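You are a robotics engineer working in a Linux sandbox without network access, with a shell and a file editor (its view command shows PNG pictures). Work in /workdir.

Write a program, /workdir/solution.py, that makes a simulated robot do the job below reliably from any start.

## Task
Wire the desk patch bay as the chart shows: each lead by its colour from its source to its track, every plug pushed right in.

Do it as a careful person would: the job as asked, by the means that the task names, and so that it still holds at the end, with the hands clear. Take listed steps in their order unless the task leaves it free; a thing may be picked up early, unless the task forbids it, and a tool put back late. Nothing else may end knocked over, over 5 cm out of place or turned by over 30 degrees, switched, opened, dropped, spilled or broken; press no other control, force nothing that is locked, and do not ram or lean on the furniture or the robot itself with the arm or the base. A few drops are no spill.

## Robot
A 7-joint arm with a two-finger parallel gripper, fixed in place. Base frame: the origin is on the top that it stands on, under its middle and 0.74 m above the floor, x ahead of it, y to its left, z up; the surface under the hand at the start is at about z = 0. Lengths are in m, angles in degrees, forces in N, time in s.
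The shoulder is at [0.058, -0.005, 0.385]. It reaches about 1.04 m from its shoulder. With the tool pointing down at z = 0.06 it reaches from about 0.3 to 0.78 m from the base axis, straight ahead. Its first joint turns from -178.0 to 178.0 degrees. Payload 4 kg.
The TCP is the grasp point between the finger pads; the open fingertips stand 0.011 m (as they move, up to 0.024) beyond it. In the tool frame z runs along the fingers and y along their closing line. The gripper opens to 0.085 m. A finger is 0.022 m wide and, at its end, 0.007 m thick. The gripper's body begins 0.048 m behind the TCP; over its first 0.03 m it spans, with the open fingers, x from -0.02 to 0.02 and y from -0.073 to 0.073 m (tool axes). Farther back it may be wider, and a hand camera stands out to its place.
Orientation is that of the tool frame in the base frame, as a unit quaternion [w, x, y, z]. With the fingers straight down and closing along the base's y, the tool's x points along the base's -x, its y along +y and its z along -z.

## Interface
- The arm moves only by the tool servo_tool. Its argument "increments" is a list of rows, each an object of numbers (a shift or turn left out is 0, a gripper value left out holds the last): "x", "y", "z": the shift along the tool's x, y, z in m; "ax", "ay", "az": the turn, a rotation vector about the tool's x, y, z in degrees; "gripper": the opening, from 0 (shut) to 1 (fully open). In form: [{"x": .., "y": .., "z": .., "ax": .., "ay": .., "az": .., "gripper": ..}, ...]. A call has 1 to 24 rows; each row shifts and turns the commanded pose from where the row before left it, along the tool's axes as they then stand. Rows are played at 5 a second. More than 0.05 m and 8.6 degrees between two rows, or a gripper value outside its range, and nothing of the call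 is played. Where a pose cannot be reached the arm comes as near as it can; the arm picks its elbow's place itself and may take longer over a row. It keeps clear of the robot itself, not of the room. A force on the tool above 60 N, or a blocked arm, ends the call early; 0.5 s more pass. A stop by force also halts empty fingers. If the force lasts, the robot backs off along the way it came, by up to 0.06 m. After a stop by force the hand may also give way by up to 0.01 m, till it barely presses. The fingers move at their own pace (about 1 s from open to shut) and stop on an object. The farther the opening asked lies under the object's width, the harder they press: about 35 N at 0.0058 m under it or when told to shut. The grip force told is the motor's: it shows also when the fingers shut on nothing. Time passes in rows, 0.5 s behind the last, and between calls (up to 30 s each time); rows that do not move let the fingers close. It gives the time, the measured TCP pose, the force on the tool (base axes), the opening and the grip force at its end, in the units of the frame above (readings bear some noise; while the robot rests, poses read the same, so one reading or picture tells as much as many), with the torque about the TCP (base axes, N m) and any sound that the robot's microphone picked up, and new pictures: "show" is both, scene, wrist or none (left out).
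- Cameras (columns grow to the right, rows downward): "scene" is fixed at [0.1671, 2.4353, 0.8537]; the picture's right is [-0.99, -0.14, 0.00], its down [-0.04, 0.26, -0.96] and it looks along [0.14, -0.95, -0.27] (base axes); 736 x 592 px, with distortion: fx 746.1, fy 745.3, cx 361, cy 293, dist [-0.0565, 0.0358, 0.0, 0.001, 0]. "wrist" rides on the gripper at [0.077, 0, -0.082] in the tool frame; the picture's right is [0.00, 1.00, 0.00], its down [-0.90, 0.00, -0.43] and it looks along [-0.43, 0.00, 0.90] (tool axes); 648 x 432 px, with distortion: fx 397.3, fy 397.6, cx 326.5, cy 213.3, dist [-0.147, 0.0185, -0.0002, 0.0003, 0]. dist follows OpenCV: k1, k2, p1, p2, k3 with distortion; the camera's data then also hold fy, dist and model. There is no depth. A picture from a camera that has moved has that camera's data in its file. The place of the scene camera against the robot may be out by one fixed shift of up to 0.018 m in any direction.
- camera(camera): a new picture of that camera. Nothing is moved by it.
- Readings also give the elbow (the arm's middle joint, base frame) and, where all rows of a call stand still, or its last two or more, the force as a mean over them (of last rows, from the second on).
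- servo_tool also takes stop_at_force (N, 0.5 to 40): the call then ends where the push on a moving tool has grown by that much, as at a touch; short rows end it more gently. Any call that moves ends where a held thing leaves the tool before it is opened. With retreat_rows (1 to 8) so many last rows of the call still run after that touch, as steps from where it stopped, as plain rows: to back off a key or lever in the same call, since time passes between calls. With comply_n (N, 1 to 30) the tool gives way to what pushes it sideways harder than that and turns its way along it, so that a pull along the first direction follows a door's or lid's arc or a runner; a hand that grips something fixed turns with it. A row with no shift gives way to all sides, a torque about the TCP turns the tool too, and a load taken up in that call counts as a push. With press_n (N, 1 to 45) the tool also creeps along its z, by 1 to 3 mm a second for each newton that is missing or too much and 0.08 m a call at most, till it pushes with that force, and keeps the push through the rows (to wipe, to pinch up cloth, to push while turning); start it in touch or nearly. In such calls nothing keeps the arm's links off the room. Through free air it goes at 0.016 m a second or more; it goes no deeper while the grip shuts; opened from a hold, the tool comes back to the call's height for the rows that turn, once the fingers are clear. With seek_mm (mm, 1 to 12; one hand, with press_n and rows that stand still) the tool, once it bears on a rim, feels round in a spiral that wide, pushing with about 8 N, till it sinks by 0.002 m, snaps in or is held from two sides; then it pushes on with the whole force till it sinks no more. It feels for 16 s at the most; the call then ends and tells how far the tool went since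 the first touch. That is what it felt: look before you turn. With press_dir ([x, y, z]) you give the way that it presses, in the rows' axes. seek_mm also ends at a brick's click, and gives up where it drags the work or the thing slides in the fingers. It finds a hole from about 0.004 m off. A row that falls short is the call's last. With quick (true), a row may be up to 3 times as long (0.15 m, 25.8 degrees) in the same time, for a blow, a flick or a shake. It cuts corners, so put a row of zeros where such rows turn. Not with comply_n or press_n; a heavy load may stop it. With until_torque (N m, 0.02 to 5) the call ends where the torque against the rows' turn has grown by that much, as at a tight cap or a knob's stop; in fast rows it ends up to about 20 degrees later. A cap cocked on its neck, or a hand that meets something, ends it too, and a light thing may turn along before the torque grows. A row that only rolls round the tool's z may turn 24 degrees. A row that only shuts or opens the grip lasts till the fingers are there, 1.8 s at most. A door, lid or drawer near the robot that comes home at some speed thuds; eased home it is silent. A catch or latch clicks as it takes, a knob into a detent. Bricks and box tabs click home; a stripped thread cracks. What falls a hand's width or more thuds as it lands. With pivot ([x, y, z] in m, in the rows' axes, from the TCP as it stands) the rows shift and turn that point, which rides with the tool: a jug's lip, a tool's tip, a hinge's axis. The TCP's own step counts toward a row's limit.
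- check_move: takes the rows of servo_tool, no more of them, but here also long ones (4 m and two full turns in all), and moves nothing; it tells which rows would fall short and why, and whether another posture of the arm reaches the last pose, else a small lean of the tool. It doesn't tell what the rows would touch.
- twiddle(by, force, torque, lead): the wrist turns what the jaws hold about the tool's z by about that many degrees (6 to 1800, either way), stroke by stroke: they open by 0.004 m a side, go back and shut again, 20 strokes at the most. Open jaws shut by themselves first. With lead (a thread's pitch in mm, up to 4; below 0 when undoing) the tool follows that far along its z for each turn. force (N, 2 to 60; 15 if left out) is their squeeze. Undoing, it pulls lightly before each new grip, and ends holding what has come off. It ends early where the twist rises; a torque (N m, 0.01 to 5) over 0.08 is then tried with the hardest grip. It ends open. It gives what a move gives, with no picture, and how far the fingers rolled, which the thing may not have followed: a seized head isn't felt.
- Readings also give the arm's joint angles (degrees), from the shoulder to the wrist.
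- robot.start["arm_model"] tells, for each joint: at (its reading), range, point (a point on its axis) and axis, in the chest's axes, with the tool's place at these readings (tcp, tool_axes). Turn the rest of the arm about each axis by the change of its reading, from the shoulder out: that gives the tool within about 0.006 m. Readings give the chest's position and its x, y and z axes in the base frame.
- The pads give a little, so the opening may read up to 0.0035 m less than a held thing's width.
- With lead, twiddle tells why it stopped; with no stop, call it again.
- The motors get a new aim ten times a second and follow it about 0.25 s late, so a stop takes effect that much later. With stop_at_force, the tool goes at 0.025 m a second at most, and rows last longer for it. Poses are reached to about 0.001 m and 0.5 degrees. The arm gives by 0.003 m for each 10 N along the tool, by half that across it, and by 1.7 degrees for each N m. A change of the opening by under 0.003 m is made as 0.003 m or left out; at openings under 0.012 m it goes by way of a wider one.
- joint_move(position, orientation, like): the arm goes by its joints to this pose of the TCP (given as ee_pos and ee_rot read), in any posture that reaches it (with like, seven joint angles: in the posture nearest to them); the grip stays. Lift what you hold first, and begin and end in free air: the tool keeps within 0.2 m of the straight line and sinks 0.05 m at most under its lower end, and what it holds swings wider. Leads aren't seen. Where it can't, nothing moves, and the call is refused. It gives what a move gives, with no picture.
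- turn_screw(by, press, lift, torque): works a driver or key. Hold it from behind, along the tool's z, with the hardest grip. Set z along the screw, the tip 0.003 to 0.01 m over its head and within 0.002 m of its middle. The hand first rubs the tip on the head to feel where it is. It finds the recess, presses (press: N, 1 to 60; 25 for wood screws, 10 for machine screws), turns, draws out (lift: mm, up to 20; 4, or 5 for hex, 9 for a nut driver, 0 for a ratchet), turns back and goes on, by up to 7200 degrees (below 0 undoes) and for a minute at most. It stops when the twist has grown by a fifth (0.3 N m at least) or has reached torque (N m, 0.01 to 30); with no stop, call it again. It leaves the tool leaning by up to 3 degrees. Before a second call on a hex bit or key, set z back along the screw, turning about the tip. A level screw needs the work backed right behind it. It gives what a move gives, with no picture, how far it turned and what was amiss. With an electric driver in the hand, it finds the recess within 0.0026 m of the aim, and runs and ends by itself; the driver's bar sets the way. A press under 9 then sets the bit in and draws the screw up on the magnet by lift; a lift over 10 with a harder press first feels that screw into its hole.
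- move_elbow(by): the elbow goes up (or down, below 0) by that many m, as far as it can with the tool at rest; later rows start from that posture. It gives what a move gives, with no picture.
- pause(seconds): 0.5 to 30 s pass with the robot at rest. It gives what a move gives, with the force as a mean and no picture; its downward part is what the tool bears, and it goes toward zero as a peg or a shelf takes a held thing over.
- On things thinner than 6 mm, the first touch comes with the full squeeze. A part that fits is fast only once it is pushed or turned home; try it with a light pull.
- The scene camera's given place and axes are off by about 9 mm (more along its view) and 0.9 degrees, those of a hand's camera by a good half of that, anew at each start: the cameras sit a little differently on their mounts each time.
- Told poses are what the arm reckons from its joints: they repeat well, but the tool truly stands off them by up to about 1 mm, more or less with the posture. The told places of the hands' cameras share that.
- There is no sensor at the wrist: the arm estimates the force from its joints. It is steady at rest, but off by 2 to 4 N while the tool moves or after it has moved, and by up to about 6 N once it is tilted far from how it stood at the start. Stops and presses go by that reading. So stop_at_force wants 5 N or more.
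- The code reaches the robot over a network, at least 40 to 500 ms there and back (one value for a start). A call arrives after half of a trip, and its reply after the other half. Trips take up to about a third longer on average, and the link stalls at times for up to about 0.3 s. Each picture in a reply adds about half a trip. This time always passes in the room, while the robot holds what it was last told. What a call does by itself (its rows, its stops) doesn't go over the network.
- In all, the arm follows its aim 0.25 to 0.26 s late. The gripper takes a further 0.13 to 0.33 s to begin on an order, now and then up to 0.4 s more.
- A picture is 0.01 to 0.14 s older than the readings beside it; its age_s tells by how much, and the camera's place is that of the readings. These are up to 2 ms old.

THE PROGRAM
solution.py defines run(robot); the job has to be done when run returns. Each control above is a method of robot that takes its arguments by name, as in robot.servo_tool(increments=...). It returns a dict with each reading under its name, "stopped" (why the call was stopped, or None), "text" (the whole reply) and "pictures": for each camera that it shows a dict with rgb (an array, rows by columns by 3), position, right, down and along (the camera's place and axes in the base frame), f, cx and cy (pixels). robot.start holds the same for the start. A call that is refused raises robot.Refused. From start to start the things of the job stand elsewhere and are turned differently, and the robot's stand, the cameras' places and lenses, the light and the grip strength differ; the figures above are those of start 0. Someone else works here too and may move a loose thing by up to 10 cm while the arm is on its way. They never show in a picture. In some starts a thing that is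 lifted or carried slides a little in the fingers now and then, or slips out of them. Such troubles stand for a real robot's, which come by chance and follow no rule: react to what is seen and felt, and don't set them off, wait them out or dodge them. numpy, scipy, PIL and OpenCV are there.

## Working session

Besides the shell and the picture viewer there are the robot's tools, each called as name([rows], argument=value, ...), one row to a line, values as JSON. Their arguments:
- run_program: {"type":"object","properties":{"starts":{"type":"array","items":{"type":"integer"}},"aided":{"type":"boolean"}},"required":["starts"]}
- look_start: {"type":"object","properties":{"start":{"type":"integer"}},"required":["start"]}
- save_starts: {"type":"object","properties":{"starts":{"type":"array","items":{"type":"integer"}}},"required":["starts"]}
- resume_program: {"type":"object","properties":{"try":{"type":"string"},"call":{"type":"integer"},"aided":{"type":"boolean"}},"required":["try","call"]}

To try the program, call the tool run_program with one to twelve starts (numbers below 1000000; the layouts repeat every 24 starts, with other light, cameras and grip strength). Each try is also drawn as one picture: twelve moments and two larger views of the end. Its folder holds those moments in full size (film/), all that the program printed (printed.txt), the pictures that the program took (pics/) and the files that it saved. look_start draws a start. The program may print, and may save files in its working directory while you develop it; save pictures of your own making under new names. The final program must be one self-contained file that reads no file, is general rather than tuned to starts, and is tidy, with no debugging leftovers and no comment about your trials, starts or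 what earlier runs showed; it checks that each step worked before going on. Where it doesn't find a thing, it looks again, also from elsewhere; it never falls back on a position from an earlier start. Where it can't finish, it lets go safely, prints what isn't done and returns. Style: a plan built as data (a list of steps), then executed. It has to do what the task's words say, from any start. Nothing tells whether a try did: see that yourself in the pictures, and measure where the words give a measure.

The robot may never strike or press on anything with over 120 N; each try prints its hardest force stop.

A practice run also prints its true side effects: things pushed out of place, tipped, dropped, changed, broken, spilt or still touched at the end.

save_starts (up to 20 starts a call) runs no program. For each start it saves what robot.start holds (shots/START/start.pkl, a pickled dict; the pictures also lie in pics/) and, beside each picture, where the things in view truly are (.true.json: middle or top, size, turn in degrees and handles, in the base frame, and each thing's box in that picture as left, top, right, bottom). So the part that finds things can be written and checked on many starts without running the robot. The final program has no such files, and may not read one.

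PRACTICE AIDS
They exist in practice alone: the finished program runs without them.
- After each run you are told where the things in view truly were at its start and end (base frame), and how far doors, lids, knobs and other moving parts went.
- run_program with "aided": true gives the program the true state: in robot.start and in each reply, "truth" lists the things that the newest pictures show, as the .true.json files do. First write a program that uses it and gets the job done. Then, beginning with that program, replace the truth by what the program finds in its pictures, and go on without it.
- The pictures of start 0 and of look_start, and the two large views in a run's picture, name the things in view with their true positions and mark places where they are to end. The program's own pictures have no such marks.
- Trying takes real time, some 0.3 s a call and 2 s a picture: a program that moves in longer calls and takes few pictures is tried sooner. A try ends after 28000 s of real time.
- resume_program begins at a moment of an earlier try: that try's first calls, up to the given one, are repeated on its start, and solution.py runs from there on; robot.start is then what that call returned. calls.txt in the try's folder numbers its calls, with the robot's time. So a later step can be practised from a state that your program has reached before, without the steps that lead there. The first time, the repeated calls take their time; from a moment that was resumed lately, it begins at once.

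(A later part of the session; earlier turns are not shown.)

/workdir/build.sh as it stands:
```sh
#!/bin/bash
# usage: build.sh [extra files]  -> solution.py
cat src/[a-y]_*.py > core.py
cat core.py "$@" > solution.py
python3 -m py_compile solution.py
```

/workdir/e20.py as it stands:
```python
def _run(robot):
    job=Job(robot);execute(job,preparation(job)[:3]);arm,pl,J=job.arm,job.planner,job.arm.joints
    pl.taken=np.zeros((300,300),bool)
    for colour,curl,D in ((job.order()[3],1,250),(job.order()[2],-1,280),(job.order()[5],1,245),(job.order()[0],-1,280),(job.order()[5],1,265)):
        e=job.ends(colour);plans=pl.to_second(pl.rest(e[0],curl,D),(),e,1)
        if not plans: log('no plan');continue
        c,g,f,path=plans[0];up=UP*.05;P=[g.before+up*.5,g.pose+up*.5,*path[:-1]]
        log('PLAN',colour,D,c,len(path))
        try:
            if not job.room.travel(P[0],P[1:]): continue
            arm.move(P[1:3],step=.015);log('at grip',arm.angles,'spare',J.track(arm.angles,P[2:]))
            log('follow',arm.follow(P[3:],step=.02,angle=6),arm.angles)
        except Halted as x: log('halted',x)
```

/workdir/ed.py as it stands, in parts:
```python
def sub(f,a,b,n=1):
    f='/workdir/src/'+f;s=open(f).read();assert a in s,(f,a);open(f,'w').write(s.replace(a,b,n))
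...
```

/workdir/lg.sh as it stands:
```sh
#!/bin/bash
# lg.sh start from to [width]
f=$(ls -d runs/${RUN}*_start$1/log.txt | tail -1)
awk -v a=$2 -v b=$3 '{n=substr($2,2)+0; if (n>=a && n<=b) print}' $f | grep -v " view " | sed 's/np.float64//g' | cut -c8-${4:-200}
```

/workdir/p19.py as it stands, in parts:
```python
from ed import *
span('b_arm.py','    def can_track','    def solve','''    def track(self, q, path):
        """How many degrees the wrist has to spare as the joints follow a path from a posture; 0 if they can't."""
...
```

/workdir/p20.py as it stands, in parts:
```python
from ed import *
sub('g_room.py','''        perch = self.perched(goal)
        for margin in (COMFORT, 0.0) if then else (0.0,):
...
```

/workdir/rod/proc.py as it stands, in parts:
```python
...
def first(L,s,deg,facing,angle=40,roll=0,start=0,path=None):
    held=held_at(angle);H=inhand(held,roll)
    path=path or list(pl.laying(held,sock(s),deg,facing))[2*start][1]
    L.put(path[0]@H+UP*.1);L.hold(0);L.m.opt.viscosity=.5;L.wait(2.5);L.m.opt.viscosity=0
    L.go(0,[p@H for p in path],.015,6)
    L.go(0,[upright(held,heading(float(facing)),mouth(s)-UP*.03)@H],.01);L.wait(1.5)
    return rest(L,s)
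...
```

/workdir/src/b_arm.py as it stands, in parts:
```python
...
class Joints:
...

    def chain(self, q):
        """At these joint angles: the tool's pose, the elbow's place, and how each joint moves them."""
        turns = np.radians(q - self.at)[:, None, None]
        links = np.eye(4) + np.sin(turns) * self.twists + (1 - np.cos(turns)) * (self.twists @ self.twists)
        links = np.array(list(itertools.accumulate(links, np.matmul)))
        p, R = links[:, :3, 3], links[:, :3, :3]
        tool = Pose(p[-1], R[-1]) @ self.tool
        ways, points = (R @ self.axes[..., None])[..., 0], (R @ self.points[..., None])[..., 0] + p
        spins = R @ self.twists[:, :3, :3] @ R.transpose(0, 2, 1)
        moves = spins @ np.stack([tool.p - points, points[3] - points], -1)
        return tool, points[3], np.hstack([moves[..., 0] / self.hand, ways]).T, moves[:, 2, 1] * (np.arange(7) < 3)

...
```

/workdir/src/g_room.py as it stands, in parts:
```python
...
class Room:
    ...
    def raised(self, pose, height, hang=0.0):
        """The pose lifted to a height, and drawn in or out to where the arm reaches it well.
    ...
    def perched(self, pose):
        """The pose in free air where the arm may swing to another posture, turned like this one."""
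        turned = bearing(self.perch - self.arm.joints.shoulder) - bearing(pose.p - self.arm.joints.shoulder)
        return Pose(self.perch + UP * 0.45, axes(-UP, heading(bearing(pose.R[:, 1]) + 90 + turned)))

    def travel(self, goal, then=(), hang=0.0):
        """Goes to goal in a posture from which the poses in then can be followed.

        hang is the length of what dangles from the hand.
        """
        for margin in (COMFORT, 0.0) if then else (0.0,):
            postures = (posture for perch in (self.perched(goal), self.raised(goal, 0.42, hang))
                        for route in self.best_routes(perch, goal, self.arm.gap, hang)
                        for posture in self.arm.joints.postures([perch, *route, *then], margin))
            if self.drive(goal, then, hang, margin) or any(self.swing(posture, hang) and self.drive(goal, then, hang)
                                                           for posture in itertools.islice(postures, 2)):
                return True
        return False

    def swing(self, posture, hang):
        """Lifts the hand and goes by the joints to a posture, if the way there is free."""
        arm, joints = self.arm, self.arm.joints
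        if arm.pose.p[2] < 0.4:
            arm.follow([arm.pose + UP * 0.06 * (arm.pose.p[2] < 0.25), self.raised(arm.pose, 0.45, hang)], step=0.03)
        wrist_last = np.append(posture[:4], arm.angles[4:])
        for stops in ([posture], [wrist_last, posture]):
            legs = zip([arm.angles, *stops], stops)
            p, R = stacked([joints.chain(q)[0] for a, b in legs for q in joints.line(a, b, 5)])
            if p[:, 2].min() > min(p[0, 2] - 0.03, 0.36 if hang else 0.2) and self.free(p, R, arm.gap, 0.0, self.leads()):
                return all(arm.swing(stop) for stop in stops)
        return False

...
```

```bash
cd /workdir && RUN=041 ./lg.sh 13 62 70 230; cat > p21.py <<'E'
from ed import *
sub('b_arm.py','''    def chain(self, q):''','''    def ways(self, first, last):
        """Yields lists of postures that lead from one to another; the wrist bends over in the arm's plane."""
        for share in (0.5, 1.0, 0.0):
            halfway = first + (last - first) * ([share] * 4 + [0.5] * 3)
            if first[5] * last[5] < 0:
                yield [halfway * [1, 1, 0, 1, 0, 0, 1] + np.eye(7)[5] * 25 * np.sign(q[5]) for q in (first, last)] + [last]
            else:
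                yield [halfway, last]

    def chain(self, q):''')
sub('g_room.py','''        wrist_last = np.append(posture[:4], arm.angles[4:])
        for stops in ([posture], [wrist_last, posture]):
''','''        for stops in joints.ways(arm.angles, posture):
''')
sub('g_room.py','''                return all(arm.swing(stop) for stop in stops)
''','''                return [arm.swing(stop) for stop in stops][-1]
''')
sub('g_room.py','''            postures = (posture for perch in (self.perched(goal), self.raised(goal, 0.42, hang))''','''            postures = (posture for perch in (self.raised(goal, 0.42, hang), self.perched(goal))''')
E
python3 p21.py && ./build.sh trace.py e20.py
```

```text
#62 follow True [109.4  53.2  22.  104.9  43.1  36.7  46.7]
#62 PLAN white 245 1.7915175364654794 11
#67 joint_move True [ 40.  13.   0. 111. 127. -73. -59.] [ 45.6  12.9   7.3 111.5 126.4 -74.9 -58. ]
#68 joint_move True [ 40.  13.   0. 111. 127. -73. -59.] [ 45.8  12.7   7.1 111.5 126.4 -74.8 -58.2]
#69 joint_move True [ 40.  13.   0. 111. 127. -73. -59.] [ 45.7  12.7   7.2 111.3 126.5 -75.  -58.3]
#70 joint_move True [ 40.  13.   0. 111. 127. -73. -59.] [ 45.5  12.6   7.2 112.  126.2 -74.7 -57.3]
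#70 travel failed Pose([0.093 0.334 0.109] z[-0.56  0.53 -0.64])
#70 PLAN yellow 280 1.9505015602044633 11
```

run_program(starts=[2,6,13,9,19,12], aided=true)

```text
start 2: the program ran to its end; ended at 221 s after 100 calls; force stops 0; side effects: none; picture: runs/042_start2/film.png
truly, at the start (base frame, m): red patch lead middle [0.39, 0.154, 0.005]; red plug middle [0.272, 0.158, 0.006], turned -81.0 degrees; red plug middle [0.278, 0.119, 0.007], turned -81.0 degrees; yellow patch lead middle [0.688, -0.288, 0.003]; yellow plug middle [0.57, -0.287, 0.006], turned -80.0 degrees; yellow plug middle [0.578, -0.331, 0.006], turned -80.0 degrees; green patch lead middle [0.334, 0.239, 0.003]; green plug middle [0.216, 0.246, 0.006], turned -82.0 degrees; green plug middle [0.222, 0.202, 0.006], turned -82.0 degrees; blue patch lead middle [0.803, -0.395, 0.003]; blue plug middle [0.698, -0.45, 0.006], turned -52.0 degrees; blue plug middle [0.726, -0.485, 0.006], turned -52.0 degrees; white patch lead middle [0.802, -0.229, 0.004]; white plug middle [0.71, -0.301, 0.008], turned -39.0 degrees; white plug middle [0.74, -0.331, 0.006], turned -42.0 degrees; orange patch lead middle [0.384, 0.116, 0.003]
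truly, at the end (base frame, m): red patch lead middle [0.39, 0.154, 0.005]; red plug middle [0.272, 0.158, 0.006], turned -81.0 degrees; red plug middle [0.278, 0.119, 0.007], turned -81.0 degrees; yellow patch lead middle [0.688, -0.288, 0.003]; yellow plug middle [0.57, -0.287, 0.006], turned -80.0 degrees; yellow plug middle [0.578, -0.331, 0.006], turned -80.0 degrees; green patch lead middle [0.334, 0.239, 0.003]; green plug middle [0.216, 0.246, 0.006], turned -82.0 degrees; green plug middle [0.222, 0.202, 0.006], turned -82.0 degrees; blue patch lead middle [0.803, -0.395, 0.003]; blue plug middle [0.698, -0.45, 0.006], turned -52.0 degrees; blue plug middle [0.726, -0.485, 0.006], turned -52.0 degrees; white patch lead middle [0.802, -0.229, 0.004]; white plug middle [0.71, -0.301, 0.008], turned -39.0 degrees; white plug middle [0.74, -0.331, 0.006], turned -42.0 degrees; orange patch lead middle [0.384, 0.116, 0.003]

start 6: the program ran to its end; ended at 251 s after 99 calls; force stops 0; side effects: none; picture: runs/042_start6/film.png
truly, at the start (base frame, m): red patch lead middle [0.884, -0.317, 0.003]; red plug middle [0.889, -0.199, 0.007], turned -171.0 degrees; red plug middle [0.845, -0.205, 0.006], turned -172.0 degrees; yellow patch lead middle [0.329, -0.101, 0.003]; yellow plug middle [0.325, 0.018, 0.006], turned -151.0 degrees; yellow plug middle [0.286, -0.003, 0.006], turned -151.0 degrees; green patch lead middle [0.912, -0.191, 0.003]; green plug middle [0.934, -0.094, 0.006], turned 154.0 degrees; green plug middle [0.894, -0.074, 0.006], turned 154.0 degrees; blue patch lead middle [0.147, -0.102, 0.003]; blue plug middle [0.174, 0.015, 0.006], turned -178.0 degrees; white patch lead middle [0.209, -0.196, 0.003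]; white plug middle [0.224, -0.078, 0.006], turned -176.0 degrees; white plug middle [0.179, -0.082, 0.006], turned -176.0 degrees; orange patch lead middle [0.77, -0.119, 0.003]; orange plug middle [0.764, -0.001, 0.006], turned -166.0 degrees
truly, at the end (base frame, m): red patch lead middle [0.884, -0.317, 0.003]; red plug middle [0.889, -0.199, 0.007], turned -171.0 degrees; red plug middle [0.845, -0.205, 0.006], turned -172.0 degrees; yellow patch lead middle [0.329, -0.101, 0.003]; yellow plug middle [0.325, 0.018, 0.006], turned -151.0 degrees; yellow plug middle [0.286, -0.003, 0.006], turned -151.0 degrees; green patch lead middle [0.912, -0.191, 0.003]; green plug middle [0.934, -0.094, 0.006], turned 154.0 degrees; green plug middle [0.894, -0.074, 0.006], turned 154.0 degrees; blue patch lead middle [0.147, -0.102, 0.003]; blue plug middle [0.174, 0.015, 0.006], turned -178.0 degrees; blue plug middle [0.129, 0.013, 0.006], turned -178.0 degrees; white patch lead middle [0.209, -0.196, 0.003]; white plug middle [0.224, -0.078, 0.006], turned -176.0 degrees; white plug middle [0.179, -0.082, 0.006], turned -176.0 degrees; orange patch lead middle [0.77, -0.119, 0.003]

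start 13: the program ran to its end; ended at 165 s after 78 calls; force stops 0; side effects: none; picture: runs/042_start13/film.png
truly, at the start (base frame, m): red patch lead middle [0.454, 0.717, 0.004]; red plug middle [0.336, 0.714, 0.007], turned -80.0 degrees; red plug middle [0.345, 0.678, 0.006], turned -81.0 degrees; yellow patch lead middle [0.28, 0.19, 0.006]; yellow plug middle [0.178, 0.249, 0.006], turned -94.0 degrees; yellow plug middle [0.174, 0.204, 0.006], turned -94.0 degrees; green patch lead middle [0.417, 0.759, 0.005]; green plug middle [0.318, 0.822, 0.006], turned -113.0 degrees; green plug middle [0.305, 0.79, 0.007], turned -116.0 degrees; blue patch lead middle [0.286, 0.028, 0.003]; blue plug middle [0.174, -0.009, 0.006], turned -61.0 degrees; blue plug middle [0.195, -0.048, 0.006], turned -61.0 degrees; white patch lead middle [0.333, 0.144, 0.003]; white plug middle [0.221, 0.105, 0.006], turned -59.0 degrees; white plug middle [0.244, 0.066, 0.006], turned -59.0 degrees; orange patch lead middle [0.297, 0.586, 0.003]
truly, at the end (base frame, m): red patch lead middle [0.454, 0.717, 0.004]; red plug middle [0.336, 0.714, 0.007], turned -80.0 degrees; red plug middle [0.345, 0.678, 0.006], turned -81.0 degrees; yellow patch lead middle [0.28, 0.19, 0.006]; yellow plug middle [0.178, 0.249, 0.006], turned -94.0 degrees; yellow plug middle [0.174, 0.204, 0.006], turned -94.0 degrees; green patch lead middle [0.417, 0.759, 0.005]; green plug middle [0.318, 0.822, 0.006], turned -113.0 degrees; green plug middle [0.305, 0.79, 0.007], turned -116.0 degrees; blue patch lead middle [0.286, 0.028, 0.003]; blue plug middle [0.174, -0.009, 0.006], turned -61.0 degrees; blue plug middle [0.195, -0.048, 0.006], turned -61.0 degrees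; white patch lead middle [0.333, 0.144, 0.003]; white plug middle [0.221, 0.105, 0.006], turned -59.0 degrees; white plug middle [0.244, 0.066, 0.006], turned -59.0 degrees; orange patch lead middle [0.297, 0.586, 0.003]

start 9: the program ran to its end; ended at 236 s after 99 calls; force stops 0; side effects: none; picture: runs/042_start9/film.png
truly, at the start (base frame, m): red patch lead middle [0.255, 0.12, 0.003]; red plug middle [0.159, 0.051, 0.006], turned -43.0 degrees; red plug middle [0.192, 0.02, 0.006], turned -43.0 degrees; yellow patch lead middle [0.641, -0.231, 0.003]; yellow plug middle [0.54, -0.295, 0.006], turned -28.0 degrees; yellow plug middle [0.58, -0.316, 0.006], turned -28.0 degrees; green patch lead middle [0.345, 0.22, 0.003]; green plug middle [0.227, 0.23, 0.006], turned -84.0 degrees; green plug middle [0.232, 0.185, 0.006], turned -84.0 degrees; blue patch lead middle [0.62, -0.326, 0.003]; blue plug middle [0.562, -0.43, 0.006], turned -14.0 degrees; blue plug middle [0.606, -0.441, 0.006], turned -14.0 degrees; white patch lead middle [0.774, -0.292, 0.003]; white plug middle [0.685, -0.37, 0.006], turned -38.0 degrees; white plug middle [0.721, -0.397, 0.006], turned -38.0 degrees; orange patch lead middle [0.418, 0.094, 0.004]
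truly, at the end (base frame, m): red patch lead middle [0.255, 0.12, 0.003]; red plug middle [0.159, 0.051, 0.006], turned -43.0 degrees; red plug middle [0.192, 0.02, 0.006], turned -43.0 degrees; yellow patch lead middle [0.641, -0.231, 0.003]; yellow plug middle [0.54, -0.295, 0.006], turned -28.0 degrees; yellow plug middle [0.58, -0.316, 0.006], turned -28.0 degrees; green patch lead middle [0.345, 0.22, 0.003]; green plug middle [0.227, 0.23, 0.006], turned -84.0 degrees; green plug middle [0.232, 0.185, 0.006], turned -84.0 degrees; blue patch lead middle [0.62, -0.326, 0.003]; blue plug middle [0.562, -0.43, 0.006], turned -14.0 degrees; blue plug middle [0.606, -0.441, 0.006], turned -14.0 degrees; white patch lead middle [0.774, -0.292, 0.003]; white plug middle [0.685, -0.37, 0.006], turned -38.0 degrees; white plug middle [0.721, -0.397, 0.006], turned -38.0 degrees; orange patch lead middle [0.418, 0.094, 0.004]

start 19: the program ran to its end; ended at 160 s after 77 calls; force stops 0; side effects: none; picture: runs/042_start19/film.png
truly, at the start (base frame, m): red patch lead middle [0.247, 0.71, 0.003]; red plug middle [0.129, 0.721, 0.006], turned -84.0 degrees; red plug middle [0.133, 0.677, 0.006], turned -84.0 degrees; yellow patch lead middle [0.232, 0.342, 0.027]; yellow plug middle [0.165, 0.28, 0.007], turned -60.0 degrees; yellow plug middle [0.188, 0.241, 0.007], turned -60.0 degrees; green patch lead middle [0.348, 0.801, 0.003]; green plug middle [0.23, 0.806, 0.006], turned -81.0 degrees; green plug middle [0.237, 0.761, 0.006], turned -81.0 degrees; blue patch lead middle [0.433, -0.011, 0.003]; blue plug middle [0.316, -0.021, 0.006], turned -74.0 degrees; blue plug middle [0.328, -0.065, 0.006], turned -74.0 degrees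; white patch lead middle [0.274, 0.177, 0.003]; white plug middle [0.154, 0.181, 0.006], turned -72.0 degrees; white plug middle [0.168, 0.138, 0.006], turned -72.0 degrees; orange patch lead middle [0.242, 0.588, 0.003]
truly, at the end (base frame, m): red patch lead middle [0.247, 0.71, 0.003]; red plug middle [0.129, 0.721, 0.006], turned -84.0 degrees; red plug middle [0.133, 0.677, 0.006], turned -84.0 degrees; yellow patch lead middle [0.232, 0.342, 0.027]; yellow plug middle [0.165, 0.28, 0.007], turned -60.0 degrees; yellow plug middle [0.188, 0.241, 0.007], turned -60.0 degrees; green patch lead middle [0.348, 0.801, 0.003]; green plug middle [0.23, 0.806, 0.006], turned -81.0 degrees; green plug middle [0.237, 0.761, 0.006], turned -81.0 degrees; blue patch lead middle [0.433, -0.011, 0.003]; blue plug middle [0.316, -0.021, 0.006], turned -74.0 degrees; blue plug middle [0.328, -0.065, 0.006], turned -74.0 degrees; white patch lead middle [0.274, 0.177, 0.003]; white plug middle [0.154, 0.181, 0.006], turned -72.0 degrees; white plug middle [0.168, 0.138, 0.006], turned -72.0 degrees; orange patch lead middle [0.242, 0.588, 0.003]

start 12: the program ran to its end; ended at 153 s after 76 calls; force stops 0; side effects: none; picture: runs/042_start12/film.png
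truly, at the start (base frame, m): red patch lead middle [0.221, 0.698, 0.003]; red plug middle [0.106, 0.669, 0.006], turned -65.0 degrees; red plug middle [0.125, 0.628, 0.006], turned -65.0 degrees; yellow patch lead middle [0.308, 0.127, 0.005]; yellow plug middle [0.225, 0.209, 0.006], turned -125.0 degrees; yellow plug middle [0.203, 0.18, 0.007], turned -125.0 degrees; green patch lead middle [0.407, 0.769, 0.003]; green plug middle [0.29, 0.787, 0.006], turned -87.0 degrees; green plug middle [0.292, 0.741, 0.007], turned -87.0 degrees; blue patch lead middle [0.324, -0.09, 0.003]; blue plug middle [0.233, -0.014, 0.006], turned -119.0 degrees; blue plug middle [0.211, -0.054, 0.006], turned -119.0 degrees; white patch lead middle [0.269, 0.078, 0.003]; white plug middle [0.149, 0.086, 0.006], turned -84.0 degrees; white plug middle [0.159, 0.041, 0.006], turned -84.0 degrees; orange patch lead middle [0.219, 0.54, 0.003]
truly, at the end (base frame, m): red patch lead middle [0.221, 0.698, 0.003]; red plug middle [0.106, 0.669, 0.006], turned -65.0 degrees; red plug middle [0.125, 0.628, 0.006], turned -65.0 degrees; yellow patch lead middle [0.308, 0.127, 0.005]; yellow plug middle [0.225, 0.209, 0.006], turned -125.0 degrees; yellow plug middle [0.203, 0.18, 0.007], turned -125.0 degrees; green patch lead middle [0.407, 0.769, 0.003]; green plug middle [0.29, 0.787, 0.006], turned -87.0 degrees; green plug middle [0.292, 0.741, 0.007], turned -87.0 degrees; blue patch lead middle [0.324, -0.09, 0.003]; blue plug middle [0.233, -0.014, 0.006], turned -119.0 degrees; blue plug middle [0.211, -0.054, 0.006], turned -119.0 degrees; white patch lead middle [0.269, 0.078, 0.003]; white plug middle [0.149, 0.086, 0.006], turned -84.0 degrees; white plug middle [0.159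, 0.041, 0.006], turned -84.0 degrees; orange patch lead middle [0.219, 0.54, 0.003]
```

```bash
cd /workdir && for s in 2 6 13 9 19 12; do echo == $s; grep -h "False\|travel failed\|PLAN\|at grip\|no plan\|follow\|halted\|Error" runs/042_start$s/log.txt | cut -c8-130 | sed 's/\(\.[0-9]\)[0-9]*/\1/g' | grep -v "follow True"; done
```

```text
== 2
#36 PLAN blue 250 1.3 13
#47 at grip [ 11.   64.2  14.9 127.3 -89.7 -35.7 -13.5] spare 78.3
#50 PLAN green 280 2.4 11
#56 at grip [   1.4   64.1   24.5   91.1   -4.8   64.3 -148.4] spare 28.5
#59 PLAN yellow 245 1.8 12
#71 at grip [ 17.3  66.1  15.8 134.3 -77.7 -35.2 -29.1] spare 65.6
#74 PLAN white 280 2.0 11
#81 at grip [  -7.    70.    22.8   70.4   -1.    76.6 -146.7] spare 29.8
#84 PLAN yellow 265 2.0 11
#96 at grip [  22.1   65.2   17.2  130.5 -119.4  -29.1   -6.3] spare 40.5
== 6
#38 PLAN green 250 1.3 13
#50 at grip [-35.5  65.9 -19.6 122.5  65.1 -35.1  17.7] spare 102.1
#54 PLAN blue 280 2.1 11
#61 at grip [-26.1  66.5 -16.3  80.5 -10.1  66.5 146.6] spare 29.9
#64 PLAN white 245 1.8 13
#69 at grip [-65.9  93.3 -60.6 130.1 -29.8 -28.  130.7] spare 125.0
#73 PLAN yellow 280 1.7 11
#78 at grip [-24.6  76.9 -25.8  54.2  -1.3  81.3 136.3] spare 26.8
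#82 PLAN white 265 2.1 13
#94 at grip [-49.4  70.  -28.7 128.9  80.7 -21.5  24.7] spare 85.5
== 13
#38 PLAN green 250 1.3 13
#42 at grip [ 13.6  79.5 -45.6 128.   33.2  -2.9  76.3] spare 99.7
#45 PLAN blue 280 2.3 11
#50 at grip [ 42.9  66.2 -28.6  91.7   8.5  62.4 144. ] spare 19.5
#54 PLAN white 245 2.1 12
#65 at grip [ 34.6  66.7  -9.5 134.7  76.2 -42.2  29.4] spare 71.5
#68 PLAN yellow 280 1.9 11
#75 at grip [ 55.9  69.7 -17.7  71.2  -4.   74.9 149.3] spare 27.1
#78 no plan
== 9
#36 PLAN blue 250 1.3 13
#47 at grip [ 10.3  64.   14.2 127.4 -89.8 -35.9 -13.8] spare 77.5
#50 PLAN green 280 2.4 11
#56 at grip [   0.    63.5   22.4   91.4   -3.2   64.  -150.6] spare 26.4
#59 PLAN yellow 245 1.8 12
#70 at grip [ 20.1  66.4  19.1 133.9 -79.1 -31.3 -28.9] spare 63.2
#73 PLAN white 280 2.0 11
#80 at grip [  -8.7   69.5   19.8   70.3    1.3   76.7 -148.9] spare 27.4
#83 PLAN yellow 265 2.0 11
#95 at grip [  21.2   65.    15.7  130.2 -119.7  -30.3   -6.3] spare 40.6
== 19
#38 PLAN green 250 1.3 13
#42 at grip [ 12.6  80.  -46.1 127.7  33.4  -1.5  77.1] spare 98.8
#45 PLAN blue 280 2.3 11
#51 at grip [ 50.5  63.2 -15.7  91.6  -3.2  62.8 155.3] spare 21.4
#54 PLAN white 245 2.2 12
#64 at grip [ 39.   62.5  -8.8 136.3  71.6 -39.3  29.3] spare 68.6
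#67 PLAN yellow 280 1.9 11
#74 at grip [ 55.9  69.6 -17.9  71.5  -3.1  74.7 149.8] spare 26.8
#77 no plan
== 12
#37 PLAN green 250 1.3 13
#41 at grip [ 13.4  79.7 -45.5 128.1  31.2  -3.   78.4] spare 97.4
#44 PLAN blue 280 2.3 11
#50 at grip [ 49.5  63.3 -17.3  92.1  -2.1  62.1 153.6] spare 23.1
#53 PLAN white 245 1.9 11
#63 at grip [ 34.6  66.9  -8.9 135.1  75.9 -42.9  30.4] spare 105.2
#66 PLAN yellow 280 1.9 11
#73 at grip [ 55.   69.9 -19.7  71.5  -2.   74.7 148. ] spare 28.4
#76 no plan
```

```bash
cd /workdir && ./build.sh trace.py
```

```text
(no output)
```

run_program(starts=[0,2,6,13,18,9], aided=true)

```text
start 0: the program ran to its end; ended at 2487 s after 1419 calls; force stops 0; side effects: none; picture: runs/043_start0/film.png
truly, at the start (base frame, m): red patch lead middle [0.79, -0.105, 0.003]; red plug middle [0.743, 0.003, 0.006], turned -146.0 degrees; red plug middle [0.706, -0.022, 0.006], turned -146.0 degrees; yellow patch lead middle [0.29, -0.167, 0.003]; yellow plug middle [0.307, -0.051, 0.006], turned -154.0 degrees; yellow plug middle [0.266, -0.07, 0.006], turned -154.0 degrees; green patch lead middle [0.95, -0.222, 0.003]; green plug middle [0.931, -0.106, 0.006], turned -160.0 degrees; green plug middle [0.889, -0.121, 0.006], turned -160.0 degrees; blue patch lead middle [0.184, -0.148, 0.003]; blue plug middle [0.18, -0.03, 0.006], turned -167.0 degrees; blue plug middle [0.136, -0.041, 0.006], turned -167.0 degrees; white patch lead middle [0.134, -0.256, 0.004]; white plug middle [0.173, -0.145, 0.007], turned 171.0 degrees; white plug middle [0.13, -0.137, 0.006], turned 171.0 degrees; orange patch lead middle [0.654, -0.148, 0.003]
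truly, at the end (base frame, m): red patch lead middle [0.572, -0.182, 0.155]; red plug middle [0.504, -0.178, 0.052], turned -34.0 degrees; red plug middle [0.6, -0.242, 0.052], turned 11.0 degrees; yellow patch lead middle [0.59, -0.238, 0.091]; yellow plug middle [0.6, -0.178, 0.052], turned 9.0 degrees; yellow plug middle [0.552, -0.242, 0.052], turned -31.0 degrees; green patch lead middle [0.45, -0.221, 0.142]; green plug middle [0.408, -0.178, 0.052], turned -67.0 degrees; green plug middle [0.504, -0.242, 0.052], turned 46.0 degrees; blue patch lead middle [0.518, -0.195, 0.102]; blue plug middle [0.456, -0.242, 0.052], turned 125.0 degrees; blue plug middle [0.552, -0.178, 0.052], turned 1.0 degrees; white patch lead middle [0.412, -0.172, 0.143]; white plug middle [0.36, -0.178, 0.052], turned -14.0 degrees; white plug middle [0.408, -0.242, 0.052], turned 36.0 degrees; orange patch lead middle [0.388, -0.196, 0.096]

start 2: the program ran to its end; ended at 3773 s after 2011 calls; force stops 0; side effects: none; picture: runs/043_start2/film.png
truly, at the start (base frame, m): red patch lead middle [0.39, 0.154, 0.005]; red plug middle [0.272, 0.158, 0.006], turned -81.0 degrees; red plug middle [0.278, 0.119, 0.007], turned -81.0 degrees; yellow patch lead middle [0.688, -0.288, 0.003]; yellow plug middle [0.57, -0.287, 0.006], turned -80.0 degrees; yellow plug middle [0.578, -0.331, 0.006], turned -80.0 degrees; green patch lead middle [0.334, 0.239, 0.003]; green plug middle [0.216, 0.246, 0.006], turned -82.0 degrees; green plug middle [0.222, 0.202, 0.006], turned -82.0 degrees; blue patch lead middle [0.803, -0.395, 0.003]; blue plug middle [0.698, -0.45, 0.006], turned -52.0 degrees; blue plug middle [0.726, -0.485, 0.006], turned -52.0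 degrees; white patch lead middle [0.802, -0.229, 0.004]; white plug middle [0.71, -0.301, 0.008], turned -39.0 degrees; white plug middle [0.74, -0.331, 0.006], turned -42.0 degrees; orange patch lead middle [0.384, 0.116, 0.003]
truly, at the end (base frame, m): red patch lead middle [0.42, -0.035, 0.081]; red plug middle [0.454, 0.03, 0.052], turned 51.0 degrees; red plug middle [0.477, -0.084, 0.052], turned 87.0 degrees; yellow patch lead middle [0.44, -0.051, 0.139]; yellow plug middle [0.488, -0.005, 0.052], turned 94.0 degrees; yellow plug middle [0.409, -0.015, 0.052], turned 153.0 degrees; green patch lead middle [0.518, -0.107, 0.153]; green plug middle [0.522, -0.038, 0.052], turned 154.0 degrees; green plug middle [0.544, -0.151, 0.052], turned -121.0 degrees; blue patch lead middle [0.508, -0.012, 0.119]; blue plug middle [0.556, -0.072, 0.052], turned 144.0 degrees; blue plug middle [0.443, -0.049, 0.052], turned -179.0 degrees; white patch lead middle [0.617, -0.12, 0.093]; white plug middle [0.589, -0.106, 0.052], turned 162.0 degrees; white plug middle [0.578, -0.185, 0.052], turned 1.0 degrees; orange patch lead middle [0.548, -0.173, 0.14]

start 6: the program ran to its end; ended at 2814 s after 1273 calls; force stops 0; side effects: none; picture: runs/043_start6/film.png
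truly, at the start (base frame, m): red patch lead middle [0.884, -0.317, 0.003]; red plug middle [0.889, -0.199, 0.007], turned -171.0 degrees; red plug middle [0.845, -0.205, 0.006], turned -172.0 degrees; yellow patch lead middle [0.329, -0.101, 0.003]; yellow plug middle [0.325, 0.018, 0.006], turned -151.0 degrees; yellow plug middle [0.286, -0.003, 0.006], turned -151.0 degrees; green patch lead middle [0.912, -0.191, 0.003]; green plug middle [0.934, -0.094, 0.006], turned 154.0 degrees; green plug middle [0.894, -0.074, 0.006], turned 154.0 degrees; blue patch lead middle [0.147, -0.102, 0.003]; blue plug middle [0.174, 0.015, 0.006], turned -178.0 degrees; white patch lead middle [0.209, -0.196, 0.003]; white plug middle [0.224, -0.078, 0.006], turned -176.0 degrees; white plug middle [0.179, -0.082, 0.006], turned -176.0 degrees; orange patch lead middle [0.77, -0.119, 0.003]; orange plug middle [0.764, -0.001, 0.006], turned -166.0 degrees
truly, at the end (base frame, m): red patch lead middle [0.626, -0.143, 0.1]; red plug middle [0.65, -0.192, 0.052], turned 125.0 degrees; red plug middle [0.554, -0.128, 0.052], turned 134.0 degrees; yellow patch lead middle [0.664, -0.179, 0.129]; yellow plug middle [0.65, -0.128, 0.052], turned 144.0 degrees; yellow plug middle [0.602, -0.192, 0.052], turned -17.0 degrees; green patch lead middle [0.476, -0.166, 0.153]; green plug middle [0.458, -0.128, 0.052], turned -36.0 degrees; green plug middle [0.554, -0.192, 0.052], turned 32.0 degrees; blue patch lead middle [0.58, -0.143, 0.098]; blue plug middle [0.602, -0.128, 0.052], turned 163.0 degrees; blue plug middle [0.506, -0.192, 0.052], turned -14.0 degrees; white patch lead middle [0.462, -0.147, 0.158]; white plug middle [0.41, -0.128, 0.052], turned -63.0 degrees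; white plug middle [0.458, -0.192, 0.052], turned 55.0 degrees; orange patch lead middle [0.47, -0.141, 0.15]

start 13: the program ran to its end; ended at 2354 s after 1307 calls; force stops 0; side effects: none; picture: runs/043_start13/film.png
truly, at the start (base frame, m): red patch lead middle [0.454, 0.717, 0.004]; red plug middle [0.336, 0.714, 0.007], turned -80.0 degrees; red plug middle [0.345, 0.678, 0.006], turned -81.0 degrees; yellow patch lead middle [0.28, 0.19, 0.006]; yellow plug middle [0.178, 0.249, 0.006], turned -94.0 degrees; yellow plug middle [0.174, 0.204, 0.006], turned -94.0 degrees; green patch lead middle [0.417, 0.759, 0.005]; green plug middle [0.318, 0.822, 0.006], turned -113.0 degrees; green plug middle [0.305, 0.79, 0.007], turned -116.0 degrees; blue patch lead middle [0.286, 0.028, 0.003]; blue plug middle [0.174, -0.009, 0.006], turned -61.0 degrees; blue plug middle [0.195, -0.048, 0.006], turned -61.0 degrees; white patch lead middle [0.333, 0.144, 0.003]; white plug middle [0.221, 0.105, 0.006], turned -59.0 degrees; white plug middle [0.244, 0.066, 0.006], turned -59.0 degrees; orange patch lead middle [0.297, 0.586, 0.003]
truly, at the end (base frame, m): red patch lead middle [0.266, 0.47, 0.084]; red plug middle [0.278, 0.404, 0.052], turned 55.0 degrees; red plug middle [0.342, 0.5, 0.052], turned 131.0 degrees; yellow patch lead middle [0.346, 0.489, 0.094]; yellow plug middle [0.278, 0.5, 0.052], turned -136.0 degrees; yellow plug middle [0.342, 0.452, 0.052], turned 62.0 degrees; green patch lead middle [0.327, 0.348, 0.137]; green plug middle [0.342, 0.404, 0.052], turned -53.0 degrees; green plug middle [0.278, 0.308, 0.052], turned -158.0 degrees; blue patch lead middle [0.281, 0.41, 0.087]; blue plug middle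 [0.278, 0.452, 0.052], turned -130.0 degrees; blue plug middle [0.342, 0.356, 0.052], turned 104.0 degrees; white patch lead middle [0.282, 0.312, 0.15]; white plug middle [0.278, 0.26, 0.052], turned 20.0 degrees; white plug middle [0.342, 0.308, 0.052], turned 132.0 degrees; orange patch lead middle [0.307, 0.335, 0.15]

start 18: the program ran to its end; ended at 2563 s after 1481 calls; force stops 0; side effects: none; picture: runs/043_start18/film.png
truly, at the start (base frame, m): red patch lead middle [0.27, 0.066, 0.003]; red plug middle [0.175, 0.001, 0.006], turned -50.0 degrees; red plug middle [0.203, -0.034, 0.006], turned -50.0 degrees; yellow patch lead middle [0.551, -0.269, 0.003]; yellow plug middle [0.432, -0.281, 0.006], turned -64.0 degrees; yellow plug middle [0.451, -0.321, 0.006], turned -64.0 degrees; green patch lead middle [0.239, 0.376, 0.003]; green plug middle [0.186, 0.27, 0.006], turned -16.0 degrees; green plug middle [0.229, 0.258, 0.006], turned -16.0 degrees; blue patch lead middle [0.77, -0.362, 0.003]; blue plug middle [0.699, -0.458, 0.006], turned -11.0 degrees; blue plug middle [0.743, -0.467, 0.006], turned -11.0 degrees; white patch lead middle [0.823, -0.254, 0.003]; white plug middle [0.711, -0.289, 0.006], turned -61.0 degrees; white plug middle [0.732, -0.329, 0.006], turned -61.0 degrees; orange patch lead middle [0.439, 0.16, 0.003]
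truly, at the end (base frame, m): red patch lead middle [0.51, -0.023, 0.102]; red plug middle [0.454, 0.029, 0.052], turned 142.0 degrees; red plug middle [0.477, -0.084, 0.052], turned 1.0 degrees; yellow patch lead middle [0.422, -0.051, 0.132]; yellow plug middle [0.488, -0.004, 0.052], turned 41.0 degrees; yellow plug middle [0.409, -0.016, 0.052], turned 160.0 degrees; green patch lead middle [0.537, -0.117, 0.093]; green plug middle [0.522, -0.038, 0.052], turned 150.0 degrees; green plug middle [0.544, -0.151, 0.052], turned -37.0 degrees; blue patch lead middle [0.478, -0.105, 0.118]; blue plug middle [0.556, -0.072, 0.052], turned 89.0 degrees; blue plug middle [0.443, -0.049, 0.052], turned -178.0 degrees; white patch lead middle [0.603, -0.135, 0.094]; white plug middle [0.59, -0.106, 0.052], turned 160.0 degrees; white plug middle [0.578, -0.185, 0.052], turned 0.0 degrees; orange patch lead middle [0.576, -0.093, 0.125]

start 9: the program ran to its end; ended at 3040 s after 1516 calls; force stops 1, the hardest at 67 N; side effects: none; picture: runs/043_start9/film.png
truly, at the start (base frame, m): red patch lead middle [0.255, 0.12, 0.003]; red plug middle [0.159, 0.051, 0.006], turned -43.0 degrees; red plug middle [0.192, 0.02, 0.006], turned -43.0 degrees; yellow patch lead middle [0.641, -0.231, 0.003]; yellow plug middle [0.54, -0.295, 0.006], turned -28.0 degrees; yellow plug middle [0.58, -0.316, 0.006], turned -28.0 degrees; green patch lead middle [0.345, 0.22, 0.003]; green plug middle [0.227, 0.23, 0.006], turned -84.0 degrees; green plug middle [0.232, 0.185, 0.006], turned -84.0 degrees; blue patch lead middle [0.62, -0.326, 0.003]; blue plug middle [0.562, -0.43, 0.006], turned -14.0 degrees; blue plug middle [0.606, -0.441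, 0.006], turned -14.0 degrees; white patch lead middle [0.774, -0.292, 0.003]; white plug middle [0.685, -0.37, 0.006], turned -38.0 degrees; white plug middle [0.721, -0.397, 0.006], turned -38.0 degrees; orange patch lead middle [0.418, 0.094, 0.004]
truly, at the end (base frame, m): red patch lead middle [0.511, -0.026, 0.108]; red plug middle [0.454, 0.029, 0.052], turned 143.0 degrees; red plug middle [0.476, -0.084, 0.052], turned 16.0 degrees; yellow patch lead middle [0.432, -0.056, 0.135]; yellow plug middle [0.488, -0.004, 0.052], turned 104.0 degrees; yellow plug middle [0.409, -0.016, 0.052], turned -156.0 degrees; green patch lead middle [0.567, -0.077, 0.108]; green plug middle [0.522, -0.038, 0.052], turned 161.0 degrees; green plug middle [0.544, -0.151, 0.052], turned -33.0 degrees; blue patch lead middle [0.478, -0.114, 0.103]; blue plug middle [0.556, -0.072, 0.052], turned 100.0 degrees; blue plug middle [0.443, -0.049, 0.052], turned -171.0 degrees; white patch lead middle [0.639, -0.152, 0.13]; white plug middle [0.59, -0.106, 0.052], turned 163.0 degrees; white plug middle [0.578, -0.185, 0.052], turned -4.0 degrees; orange patch lead middle [0.589, -0.097, 0.111]
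```

```bash
cd /workdir; cp -r src src_v8; RUN=043 ./ev.sh 0 2 6 13 18 9; cat runs/043*/printed.txt
```

```text
== runs/043_start0/log.txt
#51 fir yellow: J p-0.2
#135 sec yellow: r179D244h292 straighten c15 r179D263h231 L L p-0.2
#234 fir red: fetch seek p-0.2
#338 sec red: r217D222h194 J [#354 the fingers came down on something]
#372 sec red: r217D222h191 J L L p20.8 p0.0
#472 fir blue: fetch J fetch J p3.0 p0.0 J
#732 sec blue: r135D305h357 straighten c13 J r225D286h306 J L p4.6 p0.0
#853 fir green: fetch c17 p0.2
#966 sec green: r109D249h282 p1.0 p0.2
#1033 fir orange: fetch J p-0.2
#1148 sec orange: r199D282h270 [#1166 the fingers shut to 0.0 mm]
#1185 sec orange: r150D290h269 straighten r181D271h256 p2.2 p0.0
#1275 fir white: p6.8 p-0.2
#1360 sec white: r221D247h224 J p-0.4
== runs/043_start2/log.txt
#48 fir white: fetch c17 J p-0.2 J
#187 sec white: r175D284h323 straighten J r210D277h311 seek p0.8
#283 fir orange: fetch p0.2
#398 sec orange: r214D243h200 straighten c5 r245D259h234 J seek p8.6 p1.0 p0.8
#513 fir green: J p9.8 p0.2
#596 sec green: r171D227h192 J seek p0.6 J
#677 fir blue: fetch c17 J fetch c17 J p-0.4
#839 sec blue: r196D198h168 straighten c9 r242D225h213 J [#931 the arm fell short of its way] seek J
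#972 sec blue: r123D136h118 p10.6 p10.2 p10.0 p-0.2
#1069 fir red: J p0.4
#1157 sec red: r244D229h199 p0.4
#1211 fir yellow: fetch J p10.6 p-0.2
#1359 sec yellow: r224D256h233 J seek p6.6 p? [#1426 the socket is empty]
#1442 sec yellow: [#1481 no loose yellow plug was found]
#1498 sec yellow: r79D168h132 straighten c15 [#1521 the fingers shut to 0.0 mm]
#1540 sec yellow: r86D159h228 [#1571 the fingers shut to 4.0 mm]
#1587 sec yellow: r30D34h65 straighten J [#1633 the yellow lead is not where it was] J
#1659 sec yellow: r75D163h126 straighten c13 r45D261h3 straighten c9 [#1718 the yellow lead is not where it was]
#1735 sec yellow: r11D208h344 straighten [#1761 the second yellow plug can't be gripped]
#1777 sec yellow: r42D271h7 straighten c15 J r65D322h10 straighten c15 r51D295h8 straighten c13 [#1865 the second yellow plug can't be gripped] J
#1889 sec yellow: r94D240h85 straighten r168D243h180 straighten r221D236h205 p10.8 p0.6
== runs/043_start6/log.txt
#51 fir yellow: fetch J p0.0 J
#172 sec yellow: r200D247h299 straighten r196D275h329 p11.0 p0.0
#265 fir red: fetch c17 fetch c15 p-0.2
#420 sec red: r169D250h279 p10.8 p10.0 p0.4
#511 fir blue: fetch c17 J p0.6
#663 sec blue: r218D281h310 p4.4 p4.2 comb p0.2
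#761 fir green: fetch c19 J p7.0 p0.0
#899 sec green: r215D272h214 straighten r228D255h203 p-0.2
#979 fir orange: fetch J p0.2 J
#1102 sec orange: r228D278h287 p-0.2
#1158 fir white: p-0.2
#1219 sec white: r231D209h187 p0.4
== runs/043_start13/log.txt
#50 fir yellow: fetch J seek p-0.2
#197 sec yellow: r196D244h297 straighten J r150D271h340 straighten c13 r167D278h335 straighten [#283 there is no way back to the yellow plug's rest] J
#334 sec yellow: r164D277h335 straighten c7 r164D281h341 straighten r211D266h309 p0.2
#452 fir red: fetch p3.2 p-0.2
#569 sec red: r211D228h189 p11.0 p0.2
#635 fir blue: J [#680 there is no way to the blue lead's first socket] J
#722 fir blue: J p-0.4
#786 sec blue: r226D283h304 L L p0.4
#849 fir green: p8.8 p0.0
#924 sec green: r64D211h70 seek p10.0 p0.4
#994 fir orange: fetch p0.4
#1114 sec orange: r203D261h274 p4.2 p0.0
#1179 fir white: p5.2 p0.0
#1255 sec white: r236D221h204 p0.0
== runs/043_start18/log.txt
 fetch
#92 fir white: fetch J p-0.8 J
#236 sec white: r195D273h308 p0.4
#294 fir orange: fetch p0.0
#399 sec orange: r223D252h204 p17.4 p4.6 comb seek p4.4 comb seek seek STOP#493(the held thing left the tool; the comma) p0.6
#533 fir green: J p-0.2
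#611 sec green: r231D274h287 seek p0.4
#671 fir blue: fetch c17 fetch J p0.4
#833 sec blue: r219D254h204 straighten r231D234h190 straighten r230D235h192 straighten [#905 the second blue plug can't be gripped]
#921 sec blue: r233D244h199 straighten r236D254h213 straighten r237D273h230 J p19.2 p0.2
#1048 fir red: fetch p0.2
#1170 sec red: r239D278h319 p0.0
#1228 fir yellow: p6.8 p0.0
#1302 sec yellow: r222D261h217 straighten c11 r229D249h211 straighten c15 r240D226h198 straighten [#1366 the second yellow plug can't be gripped]
#1382 sec yellow: r239D235h204 straighten r250D264h238 J p10.6 p0.2
== runs/043_start9/log.txt
#54 fir white: fetch J p9.8 p0.2 J
#205 sec white: r186D275h313 p0.2
#263 fir orange: fetch p-0.4
#376 sec orange: r121D234h273 straighten r133D236h271 straighten c5 r136D231h265 straighten [#451 the second orange plug can't be gripped]
#467 sec orange: r112D245h284 straighten r92D257h301 [#506 the fingers came down on something]
#524 sec orange: r91D260h301 straighten r137D232h269 STOP#563(the force on the tool passed its limit ) [#563 a move was stopped: stopped in row 3: the force on the tool passed its]
#585 sec orange: r107D217h260 p10.6 p0.2
#655 fir green: J p10.0 p-0.4
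#737 sec green: r207D260h269 straighten J r214D267h296 p0.2
#831 fir blue: p0.0
#892 sec blue: r227D237h210 J p-0.2
#954 fir red: fetch J p6.0 p0.0
#1090 sec red: r229D279h325 J p0.4
#1182 fir yellow: fetch p-0.4
#1282 sec yellow: r230D251h210 straighten r234D233h190 straighten r236D234h191 straighten [#1354 the second yellow plug can't be gripped]
#1370 sec yellow: r7D276h147 straighten c5 r228D239h197 straighten r238D254h217 straighten [#1438 the second yellow plug can't be gripped]
#1456 sec yellow: r241D263h228 J seek p-0.2
```

```bash
cd /workdir && ls -ld --time-style=full-iso runs/043*/log.txt | cut -c30-; ls runs/043_start2/film | head -20; RUN=043 ./lg.sh 18 833 910 190 | grep -v "in hand\|joint_move"
```

```text
7 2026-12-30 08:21:32.762315385 +0000 runs/043_start0/log.txt
3 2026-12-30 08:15:22.534301853 +0000 runs/043_start13/log.txt
4 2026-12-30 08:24:55.742322803 +0000 runs/043_start18/log.txt
4 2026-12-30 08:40:48.874357639 +0000 runs/043_start2/log.txt
3 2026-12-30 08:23:40.586320056 +0000 runs/043_start6/log.txt
3 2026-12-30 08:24:50.826322624 +0000 runs/043_start9/log.txt
00_0s.png
01_78s.png
02_170s.png
03_339s.png
04_646s.png
05_886s.png
06_1348s.png
07_1864s.png
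08_2418s.png
09_2824s.png
10_3300s.png
11_3773s.png
#833 > second_end blue 
#836 plugs blue ['Plug([ 0.335  -0.2399  0.0078] [ 0.41 -0.91  0.08] 0.81)err [-0.1  4.2  1.7] tilt 94/90']
#839 plugs blue ['Plug([ 0.3355 -0.2406  0.0084] [ 0.36 -0.93  0.07] 0.88)err [-0.1  3.2  2.2] tilt 93/90']
#839 found blue (0.014 -0.244 0.008 h204) r219 D254
#839 to second [] 0.0s
#839 > straighten blue Plug([ 0.3355 -0.2406  0.0084] [ 0.36 -0.93  0.07] 0.88) [V157, V158] 
#839 traced [('22222222222222222222222', -99)]
#839 any grips 1 [Grip( a135 c0.9 Plug([ 0.3355 -0.2406  0.0084] [ 0.36 -0.93  0.07] 1.00)), Grip( a120 c2.2 Plug([ 0.3355 -0.2406  0.0084] [ 0.36 -0.93  0.07] 1.00)), Grip( a150f c2.
#839 > take blue Grip( a135 c0.9 Plug([ 0.3355 -0.2406  0.0084] [ 0.36 -0.93  0.07] 1.00)) [V157, V158] [Pose([ 0.345 -0.244  0.067] z[-0.24  0.61 -0.75]), Pose([ 0.353 -0.228  0.08 ]
#843 checked Plug([ 0.3359 -0.2405  0.0102] [ 0.37 -0.92  0.11] 0.71) err [0.3 3.4 4.5] tilt 96/90
#845 checked Plug([ 0.3323 -0.2338  0.0065] [ 0.39 -0.92 -0.  ] 0.52) err [-3.1 10.1 -0.5] tilt 89/90
#857 plugs blue ['Plug([ 0.403  -0.2729  0.0052] [ 0.54 -0.84  0.05] 0.80)err [-3.5  7.  -1.2] tilt 93/90', 'Plug([0.3485 0.0776 0.0051] [-0.01 -0.95  0.32] 0.44)err [-94.6 116.2 -43.
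#861 plugs blue ['Plug([ 0.403  -0.2742  0.0063] [ 0.54 -0.84  0.06] 0.80)err [-3.6  5.7 -0. ] tilt 93/90', 'Plug([ 0.4568 -0.0266  0.0572] [-0.35 -0.38  0.85] 0.52)err [ 9.5 18.8 15.
#864 plugs blue ['Plug([ 0.403  -0.2748  0.0068] [ 0.53 -0.85  0.06] 0.80)err [-3.6  5.   0.5] tilt 93/90']
#867 plugs blue ['Plug([ 0.4044 -0.2772  0.0073] [ 0.57 -0.82 -0.05] 0.78)err [-1.7  3.  -0.2] tilt 87/90']
#867 found blue (-0.061 -0.221 0.007 h190) r231 D234
#867 to second [] 0.0s
#867 > straighten blue Plug([ 0.4044 -0.2772  0.0073] [ 0.57 -0.82 -0.05] 0.78) [V161, V162, V163 ..4] 
#867 traced [('33333333444444444444444', -94)]
#867 any grips 1 [Grip( a105 c0.0 Plug([ 0.4044 -0.2772  0.0073] [ 0.57 -0.82 -0.05] 1.00)), Grip( a120 c0.0 Plug([ 0.4044 -0.2772  0.0073] [ 0.57 -0.82 -0.05] 1.00)), Grip( a90 c0.4 
#867 > take blue Grip( a105 c0.0 Plug([ 0.4044 -0.2772  0.0073] [ 0.57 -0.82 -0.05] 1.00)) [V161, V162, V163 ..4] [Pose([ 0.407 -0.269  0.068] z[-0.18  0.25 -0.95]), Pose([ 0.411 -0.2
#870 checked Plug([ 0.4038 -0.2759  0.0065] [ 0.58 -0.82 -0.  ] 0.86) err [-2.2  4.3 -0.5] tilt 89/90
#872 checked Plug([ 0.4033 -0.275   0.0065] [ 0.57 -0.82 -0.  ] 0.89) err [-2.8  5.2 -0.5] tilt 89/90
#884 plugs blue ['Plug([ 0.4028 -0.274   0.0065] [ 0.55 -0.83 -0.  ] 0.85)err [-1.6  4.  -0.5] tilt 89/90', 'Plug([ 0.3656 -0.0305  0.0425] [ 0.09 -0.9   0.43] 0.49)err [-76.4   8.7  
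#887 plugs blue ['Plug([ 0.4028 -0.2745  0.0065] [ 0.57 -0.82 -0.  ] 0.84)err [-1.4  3.7 -0.5] tilt 89/90', 'Plug([ 0.4387 -0.0576  0.1129] [ 0.03 -0.78  0.63] 0.52)err [ -3.9 -16.9  
#890 plugs blue ['Plug([ 0.4028 -0.2763  0.01  ] [ 0.55 -0.84  0.05] 0.83)err [-1.6  1.7  3.6] tilt 92/90', 'Plug([ 0.4369 -0.0597  0.113 ] [ 0.05 -0.77  0.64] 0.49)err [ -5.6 -18.9  
#890 found blue (-0.059 -0.222 0.010 h192) r230 D235
#890 to second [] 0.0s
#890 > straighten blue Plug([ 0.4028 -0.2763  0.01  ] [ 0.55 -0.84  0.05] 0.83) [V167, V168, V169] 
#890 traced [('33333333333332223333333', -82)]
#890 any grips 1 [Grip( a120 c0.0 Plug([ 0.4028 -0.2763  0.01  ] [ 0.55 -0.84  0.05] 1.00)), Grip( a105 c0.0 Plug([ 0.4028 -0.2763  0.01  ] [ 0.55 -0.84  0.05] 1.00)), Grip( a135 c0.5
#890 > take blue Grip( a120 c0.0 Plug([ 0.4028 -0.2763  0.01  ] [ 0.55 -0.84  0.05] 1.00)) [V167, V168, V169] [Pose([ 0.408 -0.272  0.068] z[-0.25  0.38 -0.89]), Pose([ 0.412 -0.247  
#894 checked Plug([ 0.4032 -0.2756  0.0098] [ 0.57 -0.82  0.01] 0.82) err [-1.   2.5  2.9] tilt 90/90
#896 checked Plug([ 0.4008 -0.2716  0.0066] [ 0.54 -0.84 -0.01] 0.59) err [-3.7  6.3 -0.5] tilt 89/90
#905 ! second_end the second blue plug can't be gripped
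#905 > put_down 
```

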